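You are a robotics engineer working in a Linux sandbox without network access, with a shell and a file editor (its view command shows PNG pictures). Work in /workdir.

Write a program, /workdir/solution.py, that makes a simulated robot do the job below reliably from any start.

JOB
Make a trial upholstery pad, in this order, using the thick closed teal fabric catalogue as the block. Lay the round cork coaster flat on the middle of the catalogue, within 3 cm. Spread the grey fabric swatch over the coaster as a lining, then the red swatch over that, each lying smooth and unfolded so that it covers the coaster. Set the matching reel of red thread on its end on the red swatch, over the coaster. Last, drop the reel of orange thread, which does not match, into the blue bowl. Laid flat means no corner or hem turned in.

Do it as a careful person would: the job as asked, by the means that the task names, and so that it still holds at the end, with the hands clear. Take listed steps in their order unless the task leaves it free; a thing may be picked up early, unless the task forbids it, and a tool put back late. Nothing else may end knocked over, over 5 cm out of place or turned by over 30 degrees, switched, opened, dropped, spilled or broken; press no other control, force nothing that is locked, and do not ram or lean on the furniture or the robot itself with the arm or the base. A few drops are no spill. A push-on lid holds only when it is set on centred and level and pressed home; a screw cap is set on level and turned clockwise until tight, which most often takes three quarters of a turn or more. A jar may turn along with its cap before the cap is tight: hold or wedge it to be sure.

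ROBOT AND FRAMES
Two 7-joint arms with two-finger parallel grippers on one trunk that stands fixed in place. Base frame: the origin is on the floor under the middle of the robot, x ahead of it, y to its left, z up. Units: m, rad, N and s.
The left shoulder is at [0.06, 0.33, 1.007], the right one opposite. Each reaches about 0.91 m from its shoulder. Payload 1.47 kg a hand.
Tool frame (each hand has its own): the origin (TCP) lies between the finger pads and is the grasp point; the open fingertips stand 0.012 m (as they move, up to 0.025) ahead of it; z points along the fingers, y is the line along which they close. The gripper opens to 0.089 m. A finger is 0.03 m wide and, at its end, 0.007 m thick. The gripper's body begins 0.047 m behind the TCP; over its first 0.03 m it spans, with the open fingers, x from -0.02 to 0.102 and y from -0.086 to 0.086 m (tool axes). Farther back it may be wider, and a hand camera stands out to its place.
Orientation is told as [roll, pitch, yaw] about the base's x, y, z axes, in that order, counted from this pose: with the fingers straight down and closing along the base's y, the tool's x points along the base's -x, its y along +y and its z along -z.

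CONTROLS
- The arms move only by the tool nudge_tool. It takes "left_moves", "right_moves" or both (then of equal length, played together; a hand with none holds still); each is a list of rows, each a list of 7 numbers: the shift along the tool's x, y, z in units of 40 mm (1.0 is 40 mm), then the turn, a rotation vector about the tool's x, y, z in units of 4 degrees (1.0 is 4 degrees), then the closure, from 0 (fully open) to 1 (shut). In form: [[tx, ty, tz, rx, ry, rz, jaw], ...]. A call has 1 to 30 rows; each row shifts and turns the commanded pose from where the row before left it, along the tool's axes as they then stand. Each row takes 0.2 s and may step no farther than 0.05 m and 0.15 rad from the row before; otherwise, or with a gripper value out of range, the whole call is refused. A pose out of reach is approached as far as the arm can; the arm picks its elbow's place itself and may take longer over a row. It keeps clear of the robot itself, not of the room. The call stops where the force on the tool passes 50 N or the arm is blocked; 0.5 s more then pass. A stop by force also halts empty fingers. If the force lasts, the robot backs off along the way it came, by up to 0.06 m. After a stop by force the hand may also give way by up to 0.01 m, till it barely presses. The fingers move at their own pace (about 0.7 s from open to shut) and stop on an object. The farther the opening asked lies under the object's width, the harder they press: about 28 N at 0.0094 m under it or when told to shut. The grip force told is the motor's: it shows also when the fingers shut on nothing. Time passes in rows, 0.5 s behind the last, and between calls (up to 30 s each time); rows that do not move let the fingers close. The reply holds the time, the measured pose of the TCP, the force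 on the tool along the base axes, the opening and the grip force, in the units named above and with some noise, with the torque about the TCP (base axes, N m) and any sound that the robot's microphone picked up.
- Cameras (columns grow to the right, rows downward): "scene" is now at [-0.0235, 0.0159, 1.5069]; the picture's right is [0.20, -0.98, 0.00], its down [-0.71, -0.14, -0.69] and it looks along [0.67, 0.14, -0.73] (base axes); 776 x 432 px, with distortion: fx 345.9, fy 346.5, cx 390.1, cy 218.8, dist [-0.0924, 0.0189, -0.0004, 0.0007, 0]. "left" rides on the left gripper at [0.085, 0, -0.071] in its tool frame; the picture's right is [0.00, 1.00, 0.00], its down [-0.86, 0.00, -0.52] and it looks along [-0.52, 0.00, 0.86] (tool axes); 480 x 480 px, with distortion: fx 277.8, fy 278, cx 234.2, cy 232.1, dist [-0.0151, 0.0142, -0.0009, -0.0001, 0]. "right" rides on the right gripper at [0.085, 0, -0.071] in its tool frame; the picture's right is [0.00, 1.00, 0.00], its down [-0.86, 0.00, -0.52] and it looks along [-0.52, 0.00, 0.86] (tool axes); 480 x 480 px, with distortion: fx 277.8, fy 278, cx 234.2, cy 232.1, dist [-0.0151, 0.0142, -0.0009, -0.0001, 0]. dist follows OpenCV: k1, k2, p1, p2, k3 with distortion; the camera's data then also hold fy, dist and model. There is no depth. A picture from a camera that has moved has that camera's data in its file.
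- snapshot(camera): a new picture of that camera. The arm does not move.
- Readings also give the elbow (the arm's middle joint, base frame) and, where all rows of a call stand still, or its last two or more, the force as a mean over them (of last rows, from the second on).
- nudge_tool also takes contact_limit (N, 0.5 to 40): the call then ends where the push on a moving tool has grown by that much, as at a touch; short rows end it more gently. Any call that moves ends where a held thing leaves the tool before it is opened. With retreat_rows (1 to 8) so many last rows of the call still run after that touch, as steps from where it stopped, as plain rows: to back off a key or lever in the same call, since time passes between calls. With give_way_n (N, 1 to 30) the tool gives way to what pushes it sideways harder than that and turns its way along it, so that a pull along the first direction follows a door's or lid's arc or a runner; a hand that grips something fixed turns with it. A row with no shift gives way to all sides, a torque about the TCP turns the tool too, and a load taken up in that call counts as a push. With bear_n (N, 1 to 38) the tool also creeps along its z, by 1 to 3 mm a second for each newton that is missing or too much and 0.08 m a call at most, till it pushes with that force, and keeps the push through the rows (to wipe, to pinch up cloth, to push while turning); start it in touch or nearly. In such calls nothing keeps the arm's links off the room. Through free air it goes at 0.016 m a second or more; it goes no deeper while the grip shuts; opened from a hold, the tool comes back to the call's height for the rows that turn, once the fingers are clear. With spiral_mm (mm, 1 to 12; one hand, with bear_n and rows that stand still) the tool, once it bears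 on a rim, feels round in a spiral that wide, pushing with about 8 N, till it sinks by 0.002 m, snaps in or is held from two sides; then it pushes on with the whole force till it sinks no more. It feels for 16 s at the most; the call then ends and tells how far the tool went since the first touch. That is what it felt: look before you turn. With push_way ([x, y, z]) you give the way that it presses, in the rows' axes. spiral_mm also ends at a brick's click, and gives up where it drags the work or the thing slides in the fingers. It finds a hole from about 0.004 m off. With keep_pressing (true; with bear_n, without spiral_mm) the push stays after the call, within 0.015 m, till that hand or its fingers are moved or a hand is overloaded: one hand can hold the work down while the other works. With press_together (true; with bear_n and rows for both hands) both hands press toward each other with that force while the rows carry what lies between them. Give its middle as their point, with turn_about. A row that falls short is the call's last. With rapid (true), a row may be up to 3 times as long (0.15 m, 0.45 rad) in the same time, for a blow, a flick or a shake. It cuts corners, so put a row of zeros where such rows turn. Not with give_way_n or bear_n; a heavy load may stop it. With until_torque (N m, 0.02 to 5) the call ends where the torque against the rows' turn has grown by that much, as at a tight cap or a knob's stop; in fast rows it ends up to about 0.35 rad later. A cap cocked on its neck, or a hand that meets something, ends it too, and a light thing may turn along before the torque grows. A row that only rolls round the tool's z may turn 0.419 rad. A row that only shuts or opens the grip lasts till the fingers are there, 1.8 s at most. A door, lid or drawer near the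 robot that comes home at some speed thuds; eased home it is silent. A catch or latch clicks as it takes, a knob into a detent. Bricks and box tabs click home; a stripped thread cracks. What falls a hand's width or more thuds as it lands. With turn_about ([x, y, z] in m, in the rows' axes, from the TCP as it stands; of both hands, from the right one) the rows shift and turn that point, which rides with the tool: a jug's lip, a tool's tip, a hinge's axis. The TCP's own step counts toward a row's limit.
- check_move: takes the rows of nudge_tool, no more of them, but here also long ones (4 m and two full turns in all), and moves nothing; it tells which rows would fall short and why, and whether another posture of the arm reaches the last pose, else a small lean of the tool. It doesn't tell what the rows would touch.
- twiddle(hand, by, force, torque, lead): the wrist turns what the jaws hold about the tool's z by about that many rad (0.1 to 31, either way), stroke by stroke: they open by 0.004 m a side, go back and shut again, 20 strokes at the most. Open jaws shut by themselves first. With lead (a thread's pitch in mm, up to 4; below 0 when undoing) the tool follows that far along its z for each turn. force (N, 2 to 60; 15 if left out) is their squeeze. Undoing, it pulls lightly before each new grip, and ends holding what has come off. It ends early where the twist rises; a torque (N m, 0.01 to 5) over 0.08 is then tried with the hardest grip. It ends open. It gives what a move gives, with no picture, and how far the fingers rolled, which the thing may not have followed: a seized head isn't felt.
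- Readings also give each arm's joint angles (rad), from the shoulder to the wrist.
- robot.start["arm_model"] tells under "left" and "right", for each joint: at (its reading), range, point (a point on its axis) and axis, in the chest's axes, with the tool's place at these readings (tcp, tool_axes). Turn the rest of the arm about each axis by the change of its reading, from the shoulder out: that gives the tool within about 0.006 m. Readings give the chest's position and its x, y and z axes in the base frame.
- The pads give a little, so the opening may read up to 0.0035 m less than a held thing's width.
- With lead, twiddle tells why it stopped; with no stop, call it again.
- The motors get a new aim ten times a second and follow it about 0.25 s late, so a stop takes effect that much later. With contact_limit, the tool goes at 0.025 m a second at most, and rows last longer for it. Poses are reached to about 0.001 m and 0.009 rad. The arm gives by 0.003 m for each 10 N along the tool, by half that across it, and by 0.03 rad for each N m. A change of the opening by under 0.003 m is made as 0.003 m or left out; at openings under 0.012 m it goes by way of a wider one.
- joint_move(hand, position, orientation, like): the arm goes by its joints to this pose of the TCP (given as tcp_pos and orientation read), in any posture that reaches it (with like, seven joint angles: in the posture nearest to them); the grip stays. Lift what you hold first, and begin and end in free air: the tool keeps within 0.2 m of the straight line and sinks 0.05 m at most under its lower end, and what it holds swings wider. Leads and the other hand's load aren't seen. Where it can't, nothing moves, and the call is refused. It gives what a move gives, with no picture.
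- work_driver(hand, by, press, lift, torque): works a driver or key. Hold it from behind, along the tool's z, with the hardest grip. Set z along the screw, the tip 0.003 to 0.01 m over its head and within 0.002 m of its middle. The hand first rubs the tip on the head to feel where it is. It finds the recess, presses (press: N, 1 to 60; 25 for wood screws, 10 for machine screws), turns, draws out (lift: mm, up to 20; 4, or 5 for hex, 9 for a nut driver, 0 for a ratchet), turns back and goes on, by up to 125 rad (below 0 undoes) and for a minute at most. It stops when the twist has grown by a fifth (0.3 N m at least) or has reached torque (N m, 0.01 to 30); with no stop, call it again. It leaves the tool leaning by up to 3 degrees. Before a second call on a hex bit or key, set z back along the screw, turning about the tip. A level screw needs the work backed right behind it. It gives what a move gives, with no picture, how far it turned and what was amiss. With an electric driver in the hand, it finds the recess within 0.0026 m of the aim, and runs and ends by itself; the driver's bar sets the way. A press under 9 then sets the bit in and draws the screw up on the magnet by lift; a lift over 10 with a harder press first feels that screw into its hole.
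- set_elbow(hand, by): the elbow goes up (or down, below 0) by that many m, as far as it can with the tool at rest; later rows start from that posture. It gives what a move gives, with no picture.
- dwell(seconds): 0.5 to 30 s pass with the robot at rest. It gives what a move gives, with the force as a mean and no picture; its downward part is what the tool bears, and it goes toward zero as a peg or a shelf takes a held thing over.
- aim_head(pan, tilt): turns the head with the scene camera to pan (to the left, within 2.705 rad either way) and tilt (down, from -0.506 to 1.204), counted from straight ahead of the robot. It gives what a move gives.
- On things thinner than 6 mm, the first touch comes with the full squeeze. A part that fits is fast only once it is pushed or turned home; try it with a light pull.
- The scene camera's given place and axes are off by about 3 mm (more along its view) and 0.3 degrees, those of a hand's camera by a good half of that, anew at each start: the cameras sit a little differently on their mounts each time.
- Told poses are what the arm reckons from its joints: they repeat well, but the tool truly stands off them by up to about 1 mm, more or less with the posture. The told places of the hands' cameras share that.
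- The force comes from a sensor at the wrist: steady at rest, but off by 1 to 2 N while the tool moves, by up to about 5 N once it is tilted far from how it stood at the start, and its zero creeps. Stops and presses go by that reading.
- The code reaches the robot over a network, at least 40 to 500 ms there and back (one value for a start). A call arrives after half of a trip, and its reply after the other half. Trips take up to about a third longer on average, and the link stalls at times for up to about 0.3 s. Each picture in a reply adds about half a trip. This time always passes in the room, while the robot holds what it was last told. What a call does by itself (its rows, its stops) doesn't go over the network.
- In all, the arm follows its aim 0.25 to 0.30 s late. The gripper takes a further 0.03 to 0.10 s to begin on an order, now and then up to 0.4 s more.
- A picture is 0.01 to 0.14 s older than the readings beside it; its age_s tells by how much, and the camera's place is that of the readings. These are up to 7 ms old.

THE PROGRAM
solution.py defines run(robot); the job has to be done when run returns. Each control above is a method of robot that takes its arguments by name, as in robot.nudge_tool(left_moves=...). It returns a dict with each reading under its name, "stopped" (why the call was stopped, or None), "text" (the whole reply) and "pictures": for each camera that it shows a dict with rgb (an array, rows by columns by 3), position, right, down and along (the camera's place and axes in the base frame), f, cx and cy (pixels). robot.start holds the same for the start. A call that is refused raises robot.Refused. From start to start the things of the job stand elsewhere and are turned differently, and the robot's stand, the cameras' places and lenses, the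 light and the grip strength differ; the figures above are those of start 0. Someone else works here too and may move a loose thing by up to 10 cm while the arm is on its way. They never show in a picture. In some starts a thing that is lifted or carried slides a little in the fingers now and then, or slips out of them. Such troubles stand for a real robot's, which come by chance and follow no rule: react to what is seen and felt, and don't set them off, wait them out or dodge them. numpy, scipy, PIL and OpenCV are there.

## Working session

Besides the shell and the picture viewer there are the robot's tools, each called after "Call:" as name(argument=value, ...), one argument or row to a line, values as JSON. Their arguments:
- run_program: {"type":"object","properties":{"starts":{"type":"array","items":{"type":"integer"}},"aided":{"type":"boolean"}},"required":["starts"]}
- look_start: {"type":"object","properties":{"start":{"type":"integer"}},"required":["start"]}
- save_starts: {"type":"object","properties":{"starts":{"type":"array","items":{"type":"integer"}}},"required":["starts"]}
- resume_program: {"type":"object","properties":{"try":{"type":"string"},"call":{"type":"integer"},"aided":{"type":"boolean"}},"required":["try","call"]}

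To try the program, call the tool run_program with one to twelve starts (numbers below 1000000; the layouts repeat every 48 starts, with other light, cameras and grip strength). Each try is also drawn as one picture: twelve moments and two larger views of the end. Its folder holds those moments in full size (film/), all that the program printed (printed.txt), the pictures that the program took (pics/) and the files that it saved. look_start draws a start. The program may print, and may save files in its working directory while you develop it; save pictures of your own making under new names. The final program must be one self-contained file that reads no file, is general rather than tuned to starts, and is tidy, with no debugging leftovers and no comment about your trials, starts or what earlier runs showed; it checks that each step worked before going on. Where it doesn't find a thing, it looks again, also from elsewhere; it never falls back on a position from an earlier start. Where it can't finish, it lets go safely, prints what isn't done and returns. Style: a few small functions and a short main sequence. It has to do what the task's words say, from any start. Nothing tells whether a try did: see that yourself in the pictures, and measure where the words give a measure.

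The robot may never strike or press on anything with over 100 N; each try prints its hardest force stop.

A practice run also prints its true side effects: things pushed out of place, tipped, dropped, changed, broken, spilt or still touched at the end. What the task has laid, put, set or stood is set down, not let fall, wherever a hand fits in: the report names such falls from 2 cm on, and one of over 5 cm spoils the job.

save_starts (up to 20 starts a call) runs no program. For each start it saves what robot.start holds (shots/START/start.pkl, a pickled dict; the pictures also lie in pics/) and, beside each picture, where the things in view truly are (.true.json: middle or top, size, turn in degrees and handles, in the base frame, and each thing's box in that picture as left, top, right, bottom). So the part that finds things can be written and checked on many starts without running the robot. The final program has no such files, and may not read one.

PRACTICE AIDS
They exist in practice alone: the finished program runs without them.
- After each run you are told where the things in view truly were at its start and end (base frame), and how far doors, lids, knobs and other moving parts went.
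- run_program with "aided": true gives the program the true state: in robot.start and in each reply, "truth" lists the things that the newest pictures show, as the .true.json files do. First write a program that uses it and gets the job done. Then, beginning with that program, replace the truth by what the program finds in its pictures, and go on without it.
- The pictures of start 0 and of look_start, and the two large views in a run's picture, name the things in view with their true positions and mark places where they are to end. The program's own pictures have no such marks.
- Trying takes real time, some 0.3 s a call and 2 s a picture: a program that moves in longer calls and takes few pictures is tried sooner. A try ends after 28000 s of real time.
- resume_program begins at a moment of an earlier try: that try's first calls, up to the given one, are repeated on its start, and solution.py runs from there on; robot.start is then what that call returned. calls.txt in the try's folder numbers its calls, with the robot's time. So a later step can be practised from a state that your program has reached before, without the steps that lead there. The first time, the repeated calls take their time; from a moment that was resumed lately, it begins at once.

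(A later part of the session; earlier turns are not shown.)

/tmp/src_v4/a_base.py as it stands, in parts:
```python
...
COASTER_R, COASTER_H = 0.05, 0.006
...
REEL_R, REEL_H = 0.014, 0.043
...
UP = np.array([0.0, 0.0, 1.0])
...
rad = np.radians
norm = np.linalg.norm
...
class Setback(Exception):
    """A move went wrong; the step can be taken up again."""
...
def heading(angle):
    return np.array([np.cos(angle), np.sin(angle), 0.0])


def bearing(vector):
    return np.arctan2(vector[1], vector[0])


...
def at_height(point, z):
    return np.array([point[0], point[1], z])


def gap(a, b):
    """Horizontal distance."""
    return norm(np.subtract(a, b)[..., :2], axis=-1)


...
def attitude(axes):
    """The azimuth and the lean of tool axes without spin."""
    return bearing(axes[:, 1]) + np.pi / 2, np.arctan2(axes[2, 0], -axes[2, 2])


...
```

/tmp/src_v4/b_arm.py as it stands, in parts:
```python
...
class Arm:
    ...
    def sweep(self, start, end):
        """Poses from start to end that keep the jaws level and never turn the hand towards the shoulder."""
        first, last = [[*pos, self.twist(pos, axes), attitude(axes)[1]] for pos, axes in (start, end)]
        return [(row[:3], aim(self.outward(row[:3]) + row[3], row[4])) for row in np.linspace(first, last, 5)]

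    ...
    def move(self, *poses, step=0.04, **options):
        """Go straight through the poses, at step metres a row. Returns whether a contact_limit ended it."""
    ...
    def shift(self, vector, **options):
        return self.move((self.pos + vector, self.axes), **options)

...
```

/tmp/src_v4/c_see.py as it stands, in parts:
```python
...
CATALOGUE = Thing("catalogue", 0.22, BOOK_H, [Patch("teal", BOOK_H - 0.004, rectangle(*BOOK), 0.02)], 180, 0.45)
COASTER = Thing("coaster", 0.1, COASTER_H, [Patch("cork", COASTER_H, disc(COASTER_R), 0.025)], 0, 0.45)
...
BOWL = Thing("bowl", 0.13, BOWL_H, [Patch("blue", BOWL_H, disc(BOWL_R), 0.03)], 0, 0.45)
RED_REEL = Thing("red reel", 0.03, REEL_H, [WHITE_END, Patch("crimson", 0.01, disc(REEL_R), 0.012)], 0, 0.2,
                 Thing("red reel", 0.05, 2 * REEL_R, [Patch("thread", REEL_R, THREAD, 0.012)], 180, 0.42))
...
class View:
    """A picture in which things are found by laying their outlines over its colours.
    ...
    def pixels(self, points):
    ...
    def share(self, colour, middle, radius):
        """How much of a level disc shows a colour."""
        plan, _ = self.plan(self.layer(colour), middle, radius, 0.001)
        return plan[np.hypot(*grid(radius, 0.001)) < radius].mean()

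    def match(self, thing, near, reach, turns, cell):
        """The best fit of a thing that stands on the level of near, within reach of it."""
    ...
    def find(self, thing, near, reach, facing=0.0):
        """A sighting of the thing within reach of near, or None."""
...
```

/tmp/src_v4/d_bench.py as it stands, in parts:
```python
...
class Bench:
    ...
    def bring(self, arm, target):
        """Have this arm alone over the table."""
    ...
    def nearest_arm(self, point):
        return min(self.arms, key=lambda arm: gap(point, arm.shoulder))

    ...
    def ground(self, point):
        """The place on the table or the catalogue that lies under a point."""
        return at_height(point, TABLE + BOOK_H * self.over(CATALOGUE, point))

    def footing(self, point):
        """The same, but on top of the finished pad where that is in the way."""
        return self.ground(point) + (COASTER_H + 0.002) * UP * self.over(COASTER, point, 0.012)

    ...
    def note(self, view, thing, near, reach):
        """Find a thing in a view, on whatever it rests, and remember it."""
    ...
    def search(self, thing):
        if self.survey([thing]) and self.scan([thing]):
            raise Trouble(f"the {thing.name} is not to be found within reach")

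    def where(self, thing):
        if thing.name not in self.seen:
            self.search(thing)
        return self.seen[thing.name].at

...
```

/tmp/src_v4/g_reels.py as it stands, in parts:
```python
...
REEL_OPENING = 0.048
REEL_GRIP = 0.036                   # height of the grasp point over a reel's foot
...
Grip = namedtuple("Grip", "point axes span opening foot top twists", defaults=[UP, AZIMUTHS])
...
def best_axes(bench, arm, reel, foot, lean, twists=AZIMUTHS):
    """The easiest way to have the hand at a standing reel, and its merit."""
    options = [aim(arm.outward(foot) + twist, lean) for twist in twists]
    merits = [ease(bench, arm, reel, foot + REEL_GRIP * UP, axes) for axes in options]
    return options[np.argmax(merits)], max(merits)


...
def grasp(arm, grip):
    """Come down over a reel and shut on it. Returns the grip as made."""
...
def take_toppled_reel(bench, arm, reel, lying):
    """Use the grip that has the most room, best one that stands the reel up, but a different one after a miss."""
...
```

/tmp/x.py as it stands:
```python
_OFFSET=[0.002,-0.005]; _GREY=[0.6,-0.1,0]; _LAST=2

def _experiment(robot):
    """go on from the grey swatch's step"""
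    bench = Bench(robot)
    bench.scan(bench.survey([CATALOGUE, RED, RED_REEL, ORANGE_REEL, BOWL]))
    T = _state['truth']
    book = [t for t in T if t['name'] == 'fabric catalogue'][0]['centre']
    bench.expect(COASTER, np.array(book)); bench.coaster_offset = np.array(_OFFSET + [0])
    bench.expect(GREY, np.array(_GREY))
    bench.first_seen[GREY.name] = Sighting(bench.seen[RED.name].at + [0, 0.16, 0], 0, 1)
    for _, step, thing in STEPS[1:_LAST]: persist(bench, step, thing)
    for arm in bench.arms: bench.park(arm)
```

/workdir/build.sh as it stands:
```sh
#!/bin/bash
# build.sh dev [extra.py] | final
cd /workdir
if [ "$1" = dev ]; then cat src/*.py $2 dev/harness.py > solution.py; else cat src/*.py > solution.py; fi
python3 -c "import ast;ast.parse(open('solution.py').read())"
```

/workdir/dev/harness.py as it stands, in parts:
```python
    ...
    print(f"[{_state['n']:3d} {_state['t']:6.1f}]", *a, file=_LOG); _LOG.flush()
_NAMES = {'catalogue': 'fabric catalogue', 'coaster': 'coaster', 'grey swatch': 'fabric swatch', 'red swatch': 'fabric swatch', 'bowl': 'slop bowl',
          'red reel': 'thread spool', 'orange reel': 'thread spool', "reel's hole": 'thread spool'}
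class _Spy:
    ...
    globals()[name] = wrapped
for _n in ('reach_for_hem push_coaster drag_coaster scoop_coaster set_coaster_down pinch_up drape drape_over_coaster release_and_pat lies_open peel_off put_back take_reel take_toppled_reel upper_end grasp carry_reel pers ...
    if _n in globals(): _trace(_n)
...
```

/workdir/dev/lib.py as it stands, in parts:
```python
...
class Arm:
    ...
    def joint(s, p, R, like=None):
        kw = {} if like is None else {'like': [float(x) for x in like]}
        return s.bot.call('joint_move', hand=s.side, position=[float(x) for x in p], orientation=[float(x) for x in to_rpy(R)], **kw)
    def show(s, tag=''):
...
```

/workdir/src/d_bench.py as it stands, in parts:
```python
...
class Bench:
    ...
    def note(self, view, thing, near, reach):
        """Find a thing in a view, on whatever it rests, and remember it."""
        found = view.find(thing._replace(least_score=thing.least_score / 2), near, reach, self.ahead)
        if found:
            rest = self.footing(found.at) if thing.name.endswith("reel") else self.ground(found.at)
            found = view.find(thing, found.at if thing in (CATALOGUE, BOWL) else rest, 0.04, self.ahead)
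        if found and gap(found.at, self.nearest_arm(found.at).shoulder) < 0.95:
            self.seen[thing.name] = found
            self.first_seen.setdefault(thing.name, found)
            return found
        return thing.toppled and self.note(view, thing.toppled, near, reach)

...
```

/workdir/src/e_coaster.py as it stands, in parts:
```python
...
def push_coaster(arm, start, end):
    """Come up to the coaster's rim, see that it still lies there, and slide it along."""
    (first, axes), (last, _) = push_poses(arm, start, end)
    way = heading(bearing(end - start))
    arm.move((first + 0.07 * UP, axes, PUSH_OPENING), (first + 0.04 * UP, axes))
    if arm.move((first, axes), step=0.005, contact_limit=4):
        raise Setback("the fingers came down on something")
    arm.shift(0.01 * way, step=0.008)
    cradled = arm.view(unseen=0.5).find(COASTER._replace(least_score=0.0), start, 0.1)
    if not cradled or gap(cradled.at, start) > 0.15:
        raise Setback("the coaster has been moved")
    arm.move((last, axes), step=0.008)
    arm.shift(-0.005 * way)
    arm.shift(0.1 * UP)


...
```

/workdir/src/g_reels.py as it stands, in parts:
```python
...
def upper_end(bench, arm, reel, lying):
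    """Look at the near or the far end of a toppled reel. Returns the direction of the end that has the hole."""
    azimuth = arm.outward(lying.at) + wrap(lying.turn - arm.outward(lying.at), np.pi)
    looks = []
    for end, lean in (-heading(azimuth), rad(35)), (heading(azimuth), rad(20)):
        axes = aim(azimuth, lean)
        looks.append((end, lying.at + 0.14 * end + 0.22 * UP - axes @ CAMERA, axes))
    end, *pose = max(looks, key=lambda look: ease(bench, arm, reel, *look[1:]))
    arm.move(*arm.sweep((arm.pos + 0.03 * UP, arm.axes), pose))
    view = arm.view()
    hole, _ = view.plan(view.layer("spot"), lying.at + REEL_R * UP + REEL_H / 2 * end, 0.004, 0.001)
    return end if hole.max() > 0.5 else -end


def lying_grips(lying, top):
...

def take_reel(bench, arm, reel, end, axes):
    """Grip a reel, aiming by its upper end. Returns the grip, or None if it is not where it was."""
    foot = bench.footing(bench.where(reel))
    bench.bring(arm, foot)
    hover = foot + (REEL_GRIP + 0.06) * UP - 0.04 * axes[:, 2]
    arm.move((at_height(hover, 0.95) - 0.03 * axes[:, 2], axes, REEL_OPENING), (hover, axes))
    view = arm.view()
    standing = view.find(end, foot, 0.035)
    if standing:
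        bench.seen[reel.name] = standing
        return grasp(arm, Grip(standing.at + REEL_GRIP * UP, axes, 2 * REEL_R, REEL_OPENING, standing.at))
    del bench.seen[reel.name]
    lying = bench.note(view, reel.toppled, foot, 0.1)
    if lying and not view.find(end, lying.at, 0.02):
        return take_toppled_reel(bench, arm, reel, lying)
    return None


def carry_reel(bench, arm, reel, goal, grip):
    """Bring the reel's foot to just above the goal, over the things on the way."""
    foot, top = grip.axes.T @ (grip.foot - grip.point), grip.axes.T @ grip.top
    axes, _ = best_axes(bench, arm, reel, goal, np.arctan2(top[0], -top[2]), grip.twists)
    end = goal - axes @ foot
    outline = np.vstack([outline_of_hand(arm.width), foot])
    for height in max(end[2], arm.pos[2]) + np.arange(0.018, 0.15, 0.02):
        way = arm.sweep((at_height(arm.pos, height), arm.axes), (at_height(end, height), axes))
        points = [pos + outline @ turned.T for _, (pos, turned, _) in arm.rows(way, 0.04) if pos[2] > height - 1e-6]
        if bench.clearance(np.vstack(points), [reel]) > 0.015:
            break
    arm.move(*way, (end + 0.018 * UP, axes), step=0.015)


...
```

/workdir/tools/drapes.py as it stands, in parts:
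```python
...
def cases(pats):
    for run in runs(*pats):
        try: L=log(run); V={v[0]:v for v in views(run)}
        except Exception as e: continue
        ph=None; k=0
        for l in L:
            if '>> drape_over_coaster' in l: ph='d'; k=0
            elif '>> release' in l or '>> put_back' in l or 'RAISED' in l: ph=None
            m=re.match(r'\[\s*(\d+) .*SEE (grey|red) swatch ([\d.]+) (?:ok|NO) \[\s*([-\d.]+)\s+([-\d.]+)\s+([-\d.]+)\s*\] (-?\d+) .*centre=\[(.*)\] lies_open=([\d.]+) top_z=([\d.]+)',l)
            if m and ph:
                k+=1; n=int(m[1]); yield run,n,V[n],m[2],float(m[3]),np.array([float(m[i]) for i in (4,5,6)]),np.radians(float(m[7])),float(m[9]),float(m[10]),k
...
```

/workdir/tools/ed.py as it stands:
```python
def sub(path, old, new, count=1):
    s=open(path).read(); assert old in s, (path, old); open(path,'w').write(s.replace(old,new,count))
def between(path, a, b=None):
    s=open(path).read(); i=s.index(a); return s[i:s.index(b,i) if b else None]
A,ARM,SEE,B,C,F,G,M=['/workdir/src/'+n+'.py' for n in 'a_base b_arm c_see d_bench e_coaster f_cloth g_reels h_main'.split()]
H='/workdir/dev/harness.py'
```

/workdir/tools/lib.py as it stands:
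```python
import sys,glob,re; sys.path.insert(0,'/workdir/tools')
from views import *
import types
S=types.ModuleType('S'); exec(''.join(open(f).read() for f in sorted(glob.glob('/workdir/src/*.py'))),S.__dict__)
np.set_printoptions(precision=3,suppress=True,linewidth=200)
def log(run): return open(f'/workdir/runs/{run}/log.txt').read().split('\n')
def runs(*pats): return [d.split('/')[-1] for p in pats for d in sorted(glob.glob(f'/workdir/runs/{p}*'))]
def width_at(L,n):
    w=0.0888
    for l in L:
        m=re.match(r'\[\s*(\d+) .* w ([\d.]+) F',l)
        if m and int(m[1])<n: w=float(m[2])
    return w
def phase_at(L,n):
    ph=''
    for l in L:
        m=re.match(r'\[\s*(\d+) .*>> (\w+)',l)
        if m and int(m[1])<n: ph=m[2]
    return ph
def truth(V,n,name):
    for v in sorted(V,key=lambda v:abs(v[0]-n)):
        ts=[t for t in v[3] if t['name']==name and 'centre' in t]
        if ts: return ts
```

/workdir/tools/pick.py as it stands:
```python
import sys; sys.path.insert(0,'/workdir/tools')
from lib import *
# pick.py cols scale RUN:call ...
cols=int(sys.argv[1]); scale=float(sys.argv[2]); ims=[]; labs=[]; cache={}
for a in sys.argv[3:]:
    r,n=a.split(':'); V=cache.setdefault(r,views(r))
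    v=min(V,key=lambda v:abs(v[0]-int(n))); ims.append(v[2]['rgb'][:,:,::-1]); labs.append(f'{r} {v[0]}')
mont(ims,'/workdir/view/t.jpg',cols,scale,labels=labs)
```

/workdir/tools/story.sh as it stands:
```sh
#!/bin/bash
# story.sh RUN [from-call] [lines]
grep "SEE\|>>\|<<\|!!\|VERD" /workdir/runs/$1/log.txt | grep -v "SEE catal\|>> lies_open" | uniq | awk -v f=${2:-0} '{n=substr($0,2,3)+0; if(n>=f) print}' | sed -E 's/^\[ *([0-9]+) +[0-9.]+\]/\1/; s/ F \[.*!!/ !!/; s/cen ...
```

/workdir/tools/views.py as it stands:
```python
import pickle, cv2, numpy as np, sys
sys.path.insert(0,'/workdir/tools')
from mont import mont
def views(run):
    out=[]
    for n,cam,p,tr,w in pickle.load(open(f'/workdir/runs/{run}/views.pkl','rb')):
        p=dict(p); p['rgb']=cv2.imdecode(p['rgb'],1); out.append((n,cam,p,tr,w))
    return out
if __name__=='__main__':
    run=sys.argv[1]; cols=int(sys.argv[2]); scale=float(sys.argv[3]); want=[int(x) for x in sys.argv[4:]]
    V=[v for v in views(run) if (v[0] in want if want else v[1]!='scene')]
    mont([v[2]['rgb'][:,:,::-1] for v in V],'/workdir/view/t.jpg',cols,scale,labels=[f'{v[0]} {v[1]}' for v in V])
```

View /workdir/view/t.jpg

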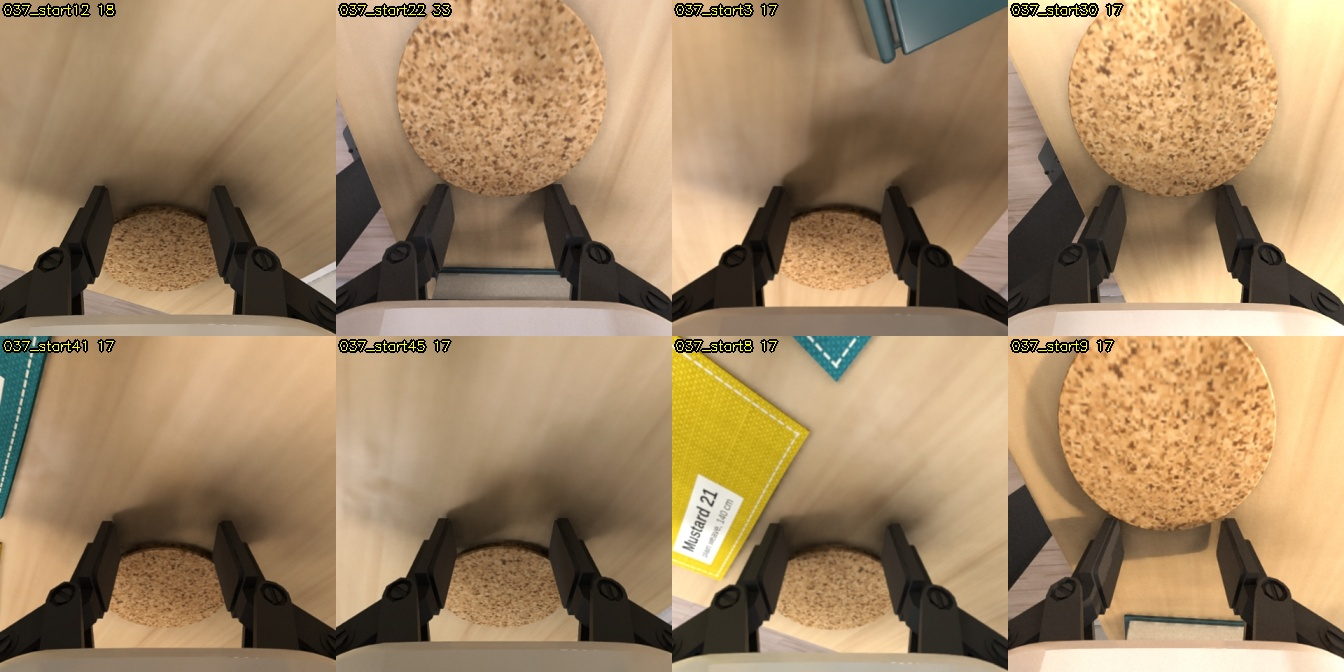

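```bash
cd /workdir && cat > /tmp/c1.py <<'P'
import sys; sys.path.insert(0,'/workdir/tools')
from lib import *
for run in runs('037'):
    L=log(run); i=[j for j,l in enumerate(L) if '>> push_coaster' in l][0]
    n=[int(l[1:4]) for l in L[i:] if 'SEE coaster' in l][0]
    v=[v for v in views(run) if v[0]==n][0]
    c=np.array([t for t in v[3] if t['name']=='coaster' and 'centre' in t][0]['centre']); c[2]=0.75
    out=[]
    for u in 0.5,0.3:
        view=S.View(v[2],0.0595,u)
        best=view.find(S.COASTER._replace(least_score=0),c,0.1)
        others=max(view.match(S.COASTER,c+r*S.heading(a),0.003,[0],0.00125).score for r in (0.03,0.05,0.08) for a in np.radians(np.arange(0,360,30)))
        out.append(f'u{u} {best.score:.2f} err {S.gap(best.at,c)*1000:.0f} others {others:.2f}')
    view=S.View(v[2],0.0595,0.0)
    print(run,*out,'share',round(float(view.share('cork',c+0.006*S.UP,0.03)),2),sep=' | ')
P
python3 /tmp/c1.py
cat > /tmp/c2.py <<'P'
import sys; sys.path.insert(0,'/workdir/tools')
from lib import *
import cv2
from multiprocessing import Pool
def one(run):
    try: v=views(run)[0]
    except Exception: return []
    if v[1]!='scene': return []
    L=log(run); m=re.search(r'\] (-?\d+) ',[l for l in L if 'SEE coaster' in l][0]); ahead=np.radians(float(m[1]))
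    out=[]
    for th,name in (S.ORANGE_REEL,'thread spool'),(S.RED_REEL,'thread spool'),(S.COASTER,'coaster'),(S.BOWL,'slop bowl'):
        view=S.View(v[2])
        for t in v[3]:
            if t['name']==name and 'centre' in t:
                p=view.pixels(np.array(t['centre'])[None,None])[0,0]; r=int(345*(th.size*0.75+0.015)/np.linalg.norm(np.array(t['centre'])-v[2]['position']))
                cv2.circle(view.clear,(int(p[0]),int(p[1])),r,0,-1)
        for T in [th]+([th.toppled] if th.toppled else []):
            f=view.find(T._replace(least_score=0),S.at_height(0.6*S.heading(ahead),0.75),0.7,ahead)
            g=min(S.gap(f.at,[0.06,s*0.33,0]) for s in (1,-1))
            if f.score>0.8*T.least_score: out.append(f'{run} {T.name} {T is th} {f.score:.2f}/{T.least_score} {f.at[:2]} gap {g:.2f}')
    return out
seen={}
for r in runs('023','025','027','028','029','036'): seen[r.split('_')[1]]=r
with Pool(4) as p: R=sum(p.map(one,list(seen.values())),[])
print(len(seen),len(R))
for r in sorted(R,key=lambda r:r[-4:])[:25]: print(r)
P
python3 /tmp/c2.py
```

```text
037_start12 | u0.5 0.47 err 1 others 0.43 | u0.3 0.34 err 20 others 0.33 | share | 1.0
037_start22 | u0.5 0.54 err 1 others 0.38 | u0.3 0.48 err 3 others 0.34 | share | 0.78
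037_start3 | u0.5 0.49 err 10 others 0.45 | u0.3 0.36 err 24 others 0.34 | share | 0.99
037_start30 | u0.5 0.55 err 2 others 0.37 | u0.3 0.49 err 2 others 0.33 | share | 0.78
037_start41 | u0.5 0.47 err 2 others 0.44 | u0.3 0.34 err 20 others 0.33 | share | 1.0
037_start45 | u0.5 0.47 err 4 others 0.44 | u0.3 0.34 err 23 others 0.33 | share | 0.99
037_start8 | u0.5 0.45 err 12 others 0.42 | u0.3 0.32 err 25 others 0.32 | share | 0.96
037_start9 | u0.5 0.58 err 4 others 0.38 | u0.3 0.51 err 3 others 0.34 | share | 0.83
28 54
036_start25 coaster True 0.51/0.45 [ 0.397 -0.304] gap 0.34
025_start11 coaster True 0.51/0.45 [0.454 0.306] gap 0.39
029_start37 coaster True 0.51/0.45 [ 0.436 -0.168] gap 0.41
023_start6 coaster True 0.52/0.45 [ 0.446 -0.164] gap 0.42
036_start40 coaster True 0.49/0.45 [ 0.492 -0.203] gap 0.45
028_start29 coaster True 0.52/0.45 [ 0.432 -0.695] gap 0.52
023_start31 coaster True 0.53/0.45 [ 0.596 -0.308] gap 0.54
028_start30 coaster True 0.50/0.45 [0.851 0.198] gap 0.80
036_start9 coaster True 0.50/0.45 [0.851 0.153] gap 0.81
023_start4 coaster True 0.52/0.45 [0.855 0.105] gap 0.83
029_start43 coaster True 0.49/0.45 [ 0.851 -0.096] gap 0.83
027_start27 coaster True 0.50/0.45 [0.896 0.137] gap 0.86
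036_start24 orange reel True 0.54/0.35 [ 0.953 -0.167] gap 0.91
036_start1 orange reel True 0.52/0.35 [ 0.966 -0.1  ] gap 0.93
036_start1 orange reel False 0.49/0.6 [ 0.962 -0.097] gap 0.93
036_start41 orange reel True 0.53/0.35 [ 0.971 -0.167] gap 0.93
029_start45 orange reel True 0.29/0.35 [ 0.973 -0.159] gap 0.93
036_start25 orange reel True 0.36/0.35 [ 0.956 -0.052] gap 0.94
036_start22 orange reel False 0.59/0.6 [ 0.973 -0.051] gap 0.95
028_start30 orange reel True 0.40/0.35 [ 0.967 -0.056] gap 0.95
029_start36 orange reel True 0.35/0.35 [ 0.965 -0.043] gap 0.95
036_start22 orange reel True 0.57/0.35 [ 0.977 -0.047] gap 0.96
029_start46 orange reel True 0.31/0.35 [ 1.005 -0.147] gap 0.96
028_start29 orange reel True 0.38/0.35 [ 1.012 -0.167] gap 0.97
036_start34 orange reel True 0.61/0.35 [ 1.018 -0.161] gap 0.97
```

```bash
cd /workdir && cat > /tmp/c1.py <<'P'
import sys; sys.path.insert(0,'/workdir/tools')
from lib import *
for run in runs('037'):
    L=log(run); i=[j for j,l in enumerate(L) if '>> push_coaster' in l][0]
    n=[int(l[1:4]) for l in L[i:] if 'SEE coaster' in l][0]
    tcp=np.array([float(x) for x in re.search(r'nudge l \[(.*?)\]',[l for l in L if l.startswith(f'[{n-1:3d}')][0])[1].split()])
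    v=[v for v in views(run) if v[0]==n][0]
    c=np.array([t for t in v[3] if t['name']=='coaster' and 'centre' in t][0]['centre']); c[2]=0.756
    way=S.bearing(c-tcp); view=S.View(v[2],0.0595,0.0)
    f=lambda r,a:round(float(view.share('cork',c-r*S.heading(way+np.radians(a)),0.008)),2)
    print(run,[f(0.035,a) for a in (-35,35)],[f(0.038,a) for a in (-30,30)],'off',[f(0.06,a) for a in (-15,0,15)],[f(0.09,a) for a in (-15,0,15)])
P
python3 /tmp/c1.py
```

```text
037_start12 [0.99, 1.0] [0.99, 1.0] off [0.24, 0.35, 0.36] [0.0, 0.0, 0.0]
037_start22 [0.96, 0.86] [0.95, 0.88] off [0.0, 0.0, 0.0] [0.0, 0.0, 0.0]
037_start3 [0.97, 1.0] [0.94, 1.0] off [0.47, 0.44, 0.32] [0.0, 0.0, 0.0]
037_start30 [0.9, 0.91] [0.9, 0.92] off [0.0, 0.0, 0.0] [0.0, 0.0, 0.0]
037_start41 [1.0, 1.0] [0.99, 1.0] off [0.44, 0.42, 0.46] [0.0, 0.0, 0.06]
037_start45 [0.99, 1.0] [0.99, 0.99] off [0.5, 0.51, 0.42] [0.0, 0.0, 0.09]
037_start8 [0.97, 0.9] [0.97, 0.94] off [0.19, 0.31, 0.25] [0.0, 0.0, 0.01]
037_start9 [0.86, 0.88] [0.83, 0.9] off [0.0, 0.06, 0.1] [0.0, 0.0, 0.0]
```

```bash
cd /workdir && python3 - <<'P'
import sys; sys.path.insert(0,'tools')
from ed import *
sub(C,'''    cradled = arm.view(unseen=0.5).find(COASTER._replace(least_score=0.0), start, 0.1)
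    if not cradled or gap(cradled.at, start) > 0.15:
        raise Setback("the coaster has been moved")
''','''    view = arm.view()
    by_fingertips = [start + COASTER_H * UP - 0.028 * way + aside * axes[:, 1] for aside in (-0.02, 0.02)]
    if min(view.share("cork", spot, 0.008) for spot in by_fingertips) < 0.5:
        raise Setback("the coaster has been moved")
''')
sub(B,'''        found = view.find(thing._replace(least_score=thing.least_score / 2), near, reach, self.ahead)
        if found:
            rest = self.footing(found.at) if thing.name.endswith("reel") else self.ground(found.at)
            found = view.find(thing, found.at if thing in (CATALOGUE, BOWL) else rest, 0.04, self.ahead)
        if found and gap(found.at, self.nearest_arm(found.at).shoulder) < 0.95:
''','''        reel = thing.name.endswith("reel")
        found = view.find(thing._replace(least_score=thing.least_score / 2), near, reach, self.ahead)
        if found:
            rest = self.footing(found.at) if reel else self.ground(found.at)
            found = view.find(thing, found.at if thing in (CATALOGUE, BOWL) else rest, 0.04, self.ahead)
        if found and gap(found.at, self.nearest_arm(found.at).shoulder) < (0.86 if reel else 0.95):
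''')
old=between(G,'def take_reel','def carry_reel')
sub(G,old,'''def take_upturned_reel(bench, arm, reel, foot):
    """Take a reel that is on its wrong end from far aslant, so that a quarter turn lays it on its side."""
    axes, _ = best_axes(bench, arm, reel, foot, rad(55))
    top = -heading(attitude(axes)[0])
    point = foot + REEL_GRIP * UP + 0.012 * top
    arm.move(*arm.sweep((arm.pos + 0.02 * UP, arm.axes), (point + 0.11 * UP, axes)))
    return grasp(arm, Grip(point, axes, 2 * REEL_R, REEL_OPENING, foot + REEL_H / 2 * UP - REEL_R * top, top))


def take_reel(bench, arm, reel, end, axes):
    """Grip a reel, aiming by the end with the hole. Returns the grip, or None if it is not where it was."""
    foot = bench.footing(bench.where(reel))
    bench.bring(arm, foot)
    hover = foot + (REEL_GRIP + 0.06) * UP - 0.04 * axes[:, 2]
    arm.move((at_height(hover, 0.95) - 0.03 * axes[:, 2], axes, REEL_OPENING), (hover, axes))
    view = arm.view()
    standing = view.find(end, foot, 0.035)
    if not standing:
        del bench.seen[reel.name]
        lying = bench.note(view, reel.toppled, foot, 0.1)
        if lying and not view.find(end, lying.at, 0.02):
            return take_toppled_reel(bench, arm, reel, lying)
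        arm.shift(0.02 * UP - 0.07 * heading(attitude(axes)[0]))
        view = arm.view()
        standing = view.find(reel, foot, 0.015)
        if not standing:
            return None
    bench.seen[reel.name] = standing
    if reel is RED_REEL and not view.find(end, standing.at, 0.015):
        return take_upturned_reel(bench, arm, reel, standing.at)
    return grasp(arm, Grip(standing.at + REEL_GRIP * UP, axes, 2 * REEL_R, REEL_OPENING, standing.at))


''')
sub(H,"take_toppled_reel upper_end","take_toppled_reel take_upturned_reel upper_end")
P
cat dev/x5.py; cat dev/inject.py; grep -n "" runs/036_start22/calls.txt | sed -n 190,200p
```

```text
def _experiment(robot):
    """go on with the reels from a moment at which the pad is made"""
    bench = Bench(robot)
    for arm in bench.arms: arm.grip(OPEN)
    bench.scan(bench.survey([CATALOGUE, RED_REEL, ORANGE_REEL, BOWL]))
    bench.expect(COASTER, bench.where(CATALOGUE))
    for _, step, thing in STEPS[3:]: persist(bench, step, thing)
    for arm in bench.arms: bench.park(arm)

# dev only: let things slip at chosen moments, to practise the recoveries
def _experiment(robot):
    rng = np.random.default_rng(int(abs(robot.start['left_tcp_pos'][0]) * 1e4 + abs(robot.start['right_tcp_pos'][1]) * 1e6) + _SEED)
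    left = {}
    for thing, phases in _SLIPS.items():
        for i in rng.choice(len(phases), _COUNT): left.setdefault((thing, phases[i]), []).append(1)
    nudge = robot.nudge_tool
    class R:
        start = robot.start; Refused = robot.Refused
        def __getattr__(s, n): return getattr(robot, n)
        def nudge_tool(s, **kw):
            key = 'left_moves' if 'left_moves' in kw else 'right_moves'; rows = kw[key]
            ph = (_state.get('step'), _state.get('phase'))
            if left.get(ph) and len(kw) == 1 and len(rows) > 6 and all(r[6] > 0.999 for r in rows):
                left[ph].pop()
                k = int(rng.integers(2, min(len(rows) - 2, 27)))
                w = {'coaster': 0.03, 'grey swatch': 0.014, 'red swatch': 0.014}.get(ph[0], 0.036)
                rows = [list(r) for r in rows[:k + 3]]
                for r in rows[-3:]: r[6] = 1 - w / OPEN
                nudge(**{key: rows})
                r = dict(nudge(**{key: [[0] * 6 + [1 - w / OPEN]] + [[0] * 6 + [1.0]]}))
                r['stopped'] = r['text'] = 'the held thing left the tool'
                _log('!!!! injected slip', ph, k)
                return r
            return nudge(**kw)
    _run(R())
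190:190 392.6 s nudge_tool
191:191 393.7 s nudge_tool
192:192 395.8 s nudge_tool
193:193 397.4 s nudge_tool
194:194 399.6 s nudge_tool
195:195 402.4 s nudge_tool
196:196 406.0 s joint_move
197:197 407.8 s nudge_tool
198:198 408.0 s snapshot
199:199 411.1 s nudge_tool
200:200 411.3 s snapshot
```

```bash
cd /workdir && (echo; echo "ORANGE_END = ORANGE_END._replace(least_score=2)"; cat dev/x5.py) > /tmp/x.py && ./build.sh dev /tmp/x.py
```

```text
(no output)
```

Call:
resume_program(
  try="036_start22",
  call=195,
  aided=true,
)

```text
start 22: the program ran to its end; ended at 416 s after 8 calls; force stops 0; side effects: none; picture: runs/038_start22/film.png
truly, at the start (base frame, m): coaster middle [0.474, 0.394, 0.753], turned 37.0 degrees; fabric catalogue middle [0.501, 0.151, 0.764], turned 89.0 degrees; fabric swatch middle [0.746, 0.139, 0.751], its own corners [[0.679, 0.203, 0.751], [0.683, 0.074, 0.751], [0.812, 0.076, 0.751], [0.808, 0.205, 0.751]], 100% lying open; coaster top [0.474, 0.394, 0.756], turned 37.0 degrees; fabric swatch middle [0.746, -0.021, 0.751], its own corners [[0.684, 0.047, 0.752], [0.678, -0.082, 0.751], [0.807, -0.089, 0.751], [0.813, 0.04, 0.751]], 100% lying open; thread spool middle [0.643, -0.175, 0.771], turned -97.0 degrees; thread spool middle [0.447, -0.105, 0.771], turned 73.0 degrees; slop bowl middle [0.508, -0.493, 0.793], turned -26.0 degrees; fabric catalogue cover middle [0.497, 0.151, 0.776], turned to -0.0 degrees (shut 0.0, open 178.0)
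truly, at the end (base frame, m): coaster middle [0.505, 0.146, 0.781], turned 64.0 degrees; fabric catalogue middle [0.501, 0.151, 0.764], turned 89.0 degrees; fabric swatch middle [0.496, 0.162, 0.783], its own corners [[0.42, 0.212, 0.779], [0.446, 0.086, 0.779], [0.572, 0.112, 0.779], [0.543, 0.238, 0.779]], 100% lying open; coaster top [0.505, 0.146, 0.784], turned 64.0 degrees; fabric swatch middle [0.503, 0.154, 0.786], its own corners [[0.435, 0.212, 0.781], [0.45, 0.084, 0.78], [0.572, 0.097, 0.779], [0.556, 0.224, 0.779]], 98% lying open; thread spool middle [0.514, -0.032, 0.771], turned -146.0 degrees; thread spool middle [0.447, -0.105, 0.771], turned 73.0 degrees; slop bowl middle [0.508, -0.493, 0.793], turned -26.0 degrees
truly, parts that move: fabric catalogue cover turns from 0 (shut) to 178 (open) degrees: -0 at the start, -0 to -0 on the way, -0 at the end; sticky lint roll turns from 0 (shut) to 360 (open) degrees: -0 at the start, -0 to -0 on the way, -0 at the end; sewing drawer slides from 0 (shut) to 320 (open) mm: 0 at the start, 0 to 0 on the way, 0 at the end; dial turns from 0 (shut) to 355 (open) degrees: 0 at the start, 0 to 0 on the way, 0 at the end
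^^^^^^^^
  File "solution.py", line 888, in choose_reel_grip
    take, easy = best_axes(bench, arm, reel, bench.where(reel), lean)
                 ~~~~~~~~~^^^^^^^^^^^^^^^^^^^^^^^^^^^^^^^^^^^^^^^^^^^
  File "solution.py", line 880, in best_axes
    merits = [ease(bench, arm, reel, foot + REEL_GRIP * UP, axes) for axes in options]
              ~~~~^^^^^^^^^^^^^^^^^^^^^^^^^^^^^^^^^^^^^^^^^^^^^^^
  File "solution.py", line 873, in ease
    beyond = ((hand - bench.first_seen[RED.name].at) @ heading(bench.ahead)).max() + 0.1
                      ~~~~~~~~~~~~~~~~^^^^^^^^^^
KeyError: 'red swatch'
```

```bash
cd /workdir && sed -i 's/^    bench.expect(COASTER, bench.where(CATALOGUE))/&\n    bench.first_seen[RED.name] = Sighting(np.array(_RED), 0, 1)/' dev/x5.py && (echo; echo "ORANGE_END = ORANGE_END._replace(least_score=2); _RED=[0.746,-0.021,0.75]"; cat dev/x5.py) > /tmp/x.py && ./build.sh dev /tmp/x.py
```

```text
(no output)
```

Call:
resume_program(
  try="036_start22",
  call=195,
  aided=true,
)

```text
start 22: the program ran to its end; ended at 691 s after 180 calls; force stops 0; side effects: none; picture: runs/039_start22/film.png
truly, at the start (base frame, m): coaster middle [0.474, 0.394, 0.753], turned 37.0 degrees; fabric catalogue middle [0.501, 0.151, 0.764], turned 89.0 degrees; fabric swatch middle [0.746, 0.139, 0.751], its own corners [[0.679, 0.203, 0.751], [0.683, 0.074, 0.751], [0.812, 0.076, 0.751], [0.808, 0.205, 0.751]], 100% lying open; coaster top [0.474, 0.394, 0.756], turned 37.0 degrees; fabric swatch middle [0.746, -0.021, 0.751], its own corners [[0.684, 0.047, 0.752], [0.678, -0.082, 0.751], [0.807, -0.089, 0.751], [0.813, 0.04, 0.751]], 100% lying open; thread spool middle [0.643, -0.175, 0.771], turned -97.0 degrees; thread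 spool middle [0.447, -0.105, 0.771], turned 73.0 degrees; slop bowl middle [0.508, -0.493, 0.793], turned -26.0 degrees; fabric catalogue cover middle [0.497, 0.151, 0.776], turned to -0.0 degrees (shut 0.0, open 178.0)
truly, at the end (base frame, m): fabric catalogue middle [0.501, 0.151, 0.764], turned 89.0 degrees; fabric swatch middle [0.496, 0.162, 0.783], its own corners [[0.42, 0.212, 0.779], [0.446, 0.086, 0.779], [0.572, 0.112, 0.779], [0.543, 0.238, 0.779]], 100% lying open; coaster top [0.505, 0.146, 0.784], turned 64.0 degrees; fabric swatch middle [0.503, 0.154, 0.786], its own corners [[0.435, 0.212, 0.781], [0.45, 0.084, 0.78], [0.572, 0.097, 0.779], [0.556, 0.224, 0.779]], 98% lying open; thread spool middle [0.514, -0.032, 0.771], turned -146.0 degrees; thread spool middle [0.447, -0.105, 0.771], turned 73.0 degrees; slop bowl middle [0.508, -0.493, 0.793], turned -26.0 degrees; fabric catalogue cover middle [0.497, 0.151, 0.776], turned to -0.0 degrees (shut 0.0, open 178.0); sewing drawer middle [0.62, 0.097, 0.637], slid to 0.0 (shut 0.0, open 0.32); spare sofa leg middle [0.75, -0.21, 0.879], turned -86.0 degrees; spare corner block middle [0.75, -0.21, 0.769], turned -86.0 degrees; fabric swatch middle [0.746, 0.299, 0.751], its own corners [[0.686, 0.37, 0.751], [0.676, 0.24, 0.751], [0.805, 0.229, 0.751], [0.815, 0.358, 0.752]], 100% lying open
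truly, parts that move: fabric catalogue cover turns from 0 (shut) to 178 (open) degrees: -0 at the start, -0 to -0 on the way, -0 at the end; sewing drawer slides from 0 (shut) to 320 (open) mm: 0 at the start, 0 to 0 on the way, 0 at the end
  File "solution.py", line 1163, in run
    try: globals().get('_experiment', _run)(_Spy(robot))
         ~~~~~~~~~~~~~~~~~~~~~~~~~~~~~~~~~~^^^^^^^^^^^^^
  File "solution.py", line 1084, in _experiment
    for _, step, thing in STEPS[3:]: persist(bench, step, thing)
                                     ~~~~~~~^^^^^^^^^^^^^^^^^^^^
  File "solution.py", line 1136, in wrapped
    try: out = fn(*a, **k)
               ~~^^^^^^^^^
  File "solution.py", line 1059, in persist
    raise Trouble(f"the {thing.name} does not come to its place")
<run_path>.Trouble: the red reel does not come to its place
```

```bash
cd /workdir && tools/story.sh $(ls runs | tail -1) 0 90
```

```text
6 SEE red reel 0.35 ok [ 0.518 -0.03   0.75 ] 4 err [4. 2.] [0.514, -0.032, 0.771] tilt=180
6 SEE orange reel 0.53 ok [ 0.447 -0.104  0.75 ] 4 err [0. 1.] [0.447, -0.105, 0.771] tilt=0
6 SEE bowl 0.87 ok [ 0.508 -0.492  0.75 ] 4 err [0. 1.] [0.508, -0.493, 0.793] tilt=0
6 >> persist red reel
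9 SEE red reel 0.18 NO [0.472 0.156 0.786] 0 err [-42. 188.] [0.514, -0.032, 0.771] tilt=180
9 >> take_reel 
11 SEE red reel 0.07 NO [ 0.526 -0.044  0.75 ] 0 err [ 12. -12.] [0.514, -0.032, 0.771] tilt=180
11 SEE red reel 0.00 NO [0.557 0.059 0.75 ] -31 err [43. 91.] [0.514, -0.032, 0.771] tilt=180
13 SEE red reel 0.05 NO [ 0.512 -0.032  0.75 ] 0 err [-2. -0.] [0.514, -0.032, 0.771] tilt=180
17 SEE red reel 0.36 ok [ 0.518 -0.03   0.75 ] 4 err [4. 2.] [0.514, -0.032, 0.771] tilt=180
20 SEE red reel 0.13 NO [0.474 0.149 0.786] 0 err [-40. 181.] [0.514, -0.032, 0.771] tilt=180
20 >> take_reel 
22 SEE red reel 0.06 NO [ 0.526 -0.043  0.75 ] 0 err [ 12. -11.] [0.514, -0.032, 0.771] tilt=180
22 SEE red reel 0.00 NO [0.549 0.059 0.75 ] -62 err [35. 91.] [0.514, -0.032, 0.771] tilt=180
24 SEE red reel 0.06 NO [ 0.513 -0.032  0.75 ] 0 err [-1. -0.] [0.514, -0.032, 0.771] tilt=180
28 SEE red reel 0.36 ok [ 0.518 -0.03   0.75 ] 4 err [4. 2.] [0.514, -0.032, 0.771] tilt=180
31 SEE red reel 0.08 NO [0.474 0.147 0.786] 0 err [-40. 179.] [0.514, -0.032, 0.771] tilt=180
31 >> take_reel 
33 SEE red reel 0.07 NO [ 0.524 -0.044  0.75 ] 0 err [ 10. -12.] [0.514, -0.032, 0.771] tilt=180
33 SEE red reel 0.00 NO [0.559 0.059 0.75 ] -31 err [45. 91.] [0.514, -0.032, 0.771] tilt=180
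35 SEE red reel 0.06 NO [ 0.513 -0.032  0.75 ] 0 err [-1. -0.] [0.514, -0.032, 0.771] tilt=180
39 SEE red reel 0.36 ok [ 0.518 -0.03   0.75 ] 4 err [4. 2.] [0.514, -0.032, 0.771] tilt=180
42 SEE red reel 0.18 NO [0.472 0.149 0.786] 0 err [-42. 181.] [0.514, -0.032, 0.771] tilt=180
42 >> take_reel 
44 SEE red reel 0.07 NO [ 0.524 -0.044  0.75 ] 0 err [ 10. -12.] [0.514, -0.032, 0.771] tilt=180
44 SEE red reel 0.00 NO [0.554 0.059 0.75 ] -47 err [40. 91.] [0.514, -0.032, 0.771] tilt=180
46 SEE red reel 0.05 NO [ 0.513 -0.032  0.75 ] 0 err [-1. -0.] [0.514, -0.032, 0.771] tilt=180
50 SEE red reel 0.36 ok [ 0.518 -0.03   0.75 ] 4 err [4. 2.] [0.514, -0.032, 0.771] tilt=180
53 SEE red reel 0.12 NO [0.474 0.15  0.786] 0 err [-40. 182.] [0.514, -0.032, 0.771] tilt=180
53 >> take_reel 
55 SEE red reel 0.07 NO [ 0.526 -0.043  0.75 ] 0 err [ 12. -11.] [0.514, -0.032, 0.771] tilt=180
55 SEE red reel 0.00 NO [0.553 0.06  0.75 ] -30 err [39. 92.] [0.514, -0.032, 0.771] tilt=180
57 SEE red reel 0.06 NO [ 0.512 -0.032  0.75 ] 0 err [-2. -0.] [0.514, -0.032, 0.771] tilt=180
61 SEE red reel 0.36 ok [ 0.518 -0.03   0.75 ] 4 err [4. 2.] [0.514, -0.032, 0.771] tilt=180
64 SEE red reel 0.18 NO [0.472 0.149 0.786] 0 err [-42. 181.] [0.514, -0.032, 0.771] tilt=180
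64 >> take_reel 
66 SEE red reel 0.07 NO [ 0.526 -0.043  0.75 ] 0 err [ 12. -11.] [0.514, -0.032, 0.771] tilt=180
66 SEE red reel 0.00 NO [0.552 0.055 0.75 ] -78 err [38. 87.] [0.514, -0.032, 0.771] tilt=180
68 SEE red reel 0.06 NO [ 0.512 -0.032  0.75 ] 0 err [-2. -0.] [0.514, -0.032, 0.771] tilt=180
72 SEE red reel 0.36 ok [ 0.518 -0.03   0.75 ] 4 err [4. 2.] [0.514, -0.032, 0.771] tilt=180
75 SEE red reel 0.19 NO [0.472 0.15  0.786] 0 err [-42. 182.] [0.514, -0.032, 0.771] tilt=180
75 >> take_reel 
77 SEE red reel 0.07 NO [ 0.524 -0.044  0.75 ] 0 err [ 10. -12.] [0.514, -0.032, 0.771] tilt=180
77 SEE red reel 0.00 NO [0.553 0.064 0.75 ] 0 err [39. 96.] [0.514, -0.032, 0.771] tilt=180
79 SEE red reel 0.06 NO [ 0.513 -0.032  0.75 ] 0 err [-1. -0.] [0.514, -0.032, 0.771] tilt=180
83 SEE red reel 0.35 ok [ 0.518 -0.03   0.75 ] 4 err [4. 2.] [0.514, -0.032, 0.771] tilt=180
86 SEE red reel 0.17 NO [0.472 0.15  0.786] 0 err [-42. 182.] [0.514, -0.032, 0.771] tilt=180
86 >> take_reel 
88 SEE red reel 0.07 NO [ 0.524 -0.044  0.75 ] 0 err [ 10. -12.] [0.514, -0.032, 0.771] tilt=180
88 SEE red reel 0.00 NO [0.556 0.061 0.75 ] -13 err [42. 93.] [0.514, -0.032, 0.771] tilt=180
90 SEE red reel 0.06 NO [ 0.513 -0.032  0.75 ] 0 err [-1. -0.] [0.514, -0.032, 0.771] tilt=180
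94 SEE red reel 0.36 ok [ 0.518 -0.03   0.75 ] 4 err [4. 2.] [0.514, -0.032, 0.771] tilt=180
97 SEE red reel 0.05 NO [0.476 0.149 0.786] 0 err [-38. 181.] [0.514, -0.032, 0.771] tilt=180
97 >> take_reel 
99 SEE red reel 0.07 NO [ 0.524 -0.044  0.75 ] 0 err [ 10. -12.] [0.514, -0.032, 0.771] tilt=180
99 SEE red reel 0.00 NO [0.548 0.06  0.75 ] -85 err [34. 92.] [0.514, -0.032, 0.771] tilt=180
101 SEE red reel 0.05 NO [ 0.512 -0.032  0.75 ] 0 err [-2. -0.] [0.514, -0.032, 0.771] tilt=180
105 SEE red reel 0.35 ok [ 0.518 -0.03   0.75 ] 4 err [4. 2.] [0.514, -0.032, 0.771] tilt=180
108 SEE red reel 0.06 NO [0.476 0.15  0.786] 0 err [-38. 182.] [0.514, -0.032, 0.771] tilt=180
108 >> take_reel 
110 SEE red reel 0.07 NO [ 0.524 -0.044  0.75 ] 0 err [ 10. -12.] [0.514, -0.032, 0.771] tilt=180
110 SEE red reel 0.00 NO [0.547 0.064 0.75 ] 8 err [33. 96.] [0.514, -0.032, 0.771] tilt=180
112 SEE red reel 0.05 NO [ 0.513 -0.032  0.75 ] 0 err [-1. -0.] [0.514, -0.032, 0.771] tilt=180
116 SEE red reel 0.36 ok [ 0.518 -0.03   0.75 ] 4 err [4. 2.] [0.514, -0.032, 0.771] tilt=180
119 SEE red reel 0.05 NO [0.476 0.15  0.786] 0 err [-38. 182.] [0.514, -0.032, 0.771] tilt=180
119 >> take_reel 
121 SEE red reel 0.07 NO [ 0.524 -0.044  0.75 ] 0 err [ 10. -12.] [0.514, -0.032, 0.771] tilt=180
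121 SEE red reel 0.00 NO [0.556 0.064 0.75 ] -6 err [42. 96.] [0.514, -0.032, 0.771] tilt=180
123 SEE red reel 0.06 NO [ 0.513 -0.032  0.75 ] 0 err [-1. -0.] [0.514, -0.032, 0.771] tilt=180
127 SEE red reel 0.35 ok [ 0.518 -0.03   0.75 ] 4 err [4. 2.] [0.514, -0.032, 0.771] tilt=180
130 SEE red reel 0.06 NO [0.474 0.158 0.786] 0 err [-40. 190.] [0.514, -0.032, 0.771] tilt=180
130 >> take_reel 
132 SEE red reel 0.07 NO [ 0.524 -0.044  0.75 ] 0 err [ 10. -12.] [0.514, -0.032, 0.771] tilt=180
132 SEE red reel 0.00 NO [0.551 0.066 0.75 ] 25 err [37. 98.] [0.514, -0.032, 0.771] tilt=180
134 SEE red reel 0.06 NO [ 0.513 -0.032  0.75 ] 0 err [-1. -0.] [0.514, -0.032, 0.771] tilt=180
138 SEE red reel 0.36 ok [ 0.518 -0.03   0.75 ] 4 err [4. 2.] [0.514, -0.032, 0.771] tilt=180
141 SEE red reel 0.06 NO [0.474 0.151 0.786] 0 err [-40. 183.] [0.514, -0.032, 0.771] tilt=180
141 >> take_reel 
143 SEE red reel 0.07 NO [ 0.526 -0.044  0.75 ] 0 err [ 12. -12.] [0.514, -0.032, 0.771] tilt=180
143 SEE red reel 0.00 NO [0.557 0.059 0.75 ] -29 err [43. 91.] [0.514, -0.032, 0.771] tilt=180
145 SEE red reel 0.05 NO [ 0.513 -0.032  0.75 ] 0 err [-1. -0.] [0.514, -0.032, 0.771] tilt=180
149 SEE red reel 0.36 ok [ 0.518 -0.03   0.75 ] 4 err [4. 2.] [0.514, -0.032, 0.771] tilt=180
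152 SEE red reel 0.04 NO [0.474 0.155 0.786] 0 err [-40. 187.] [0.514, -0.032, 0.771] tilt=180
152 >> take_reel 
154 SEE red reel 0.07 NO [ 0.526 -0.044  0.75 ] 0 err [ 12. -12.] [0.514, -0.032, 0.771] tilt=180
154 SEE red reel 0.00 NO [0.557 0.064 0.75 ] 0 err [43. 96.] [0.514, -0.032, 0.771] tilt=180
156 SEE red reel 0.06 NO [ 0.513 -0.032  0.75 ] 0 err [-1. -0.] [0.514, -0.032, 0.771] tilt=180
160 SEE red reel 0.35 ok [ 0.518 -0.03   0.75 ] 4 err [4. 2.] [0.514, -0.032, 0.771] tilt=180
163 SEE red reel 0.22 NO [0.47  0.155 0.786] 0 err [-44. 187.] [0.514, -0.032, 0.771] tilt=180
163 >> take_reel 
```

```bash
cd /workdir && python3 tools/pick.py 3 0.9 039_start22:11 039_start22:13 039_start22:9
```

```text
(no output)
```

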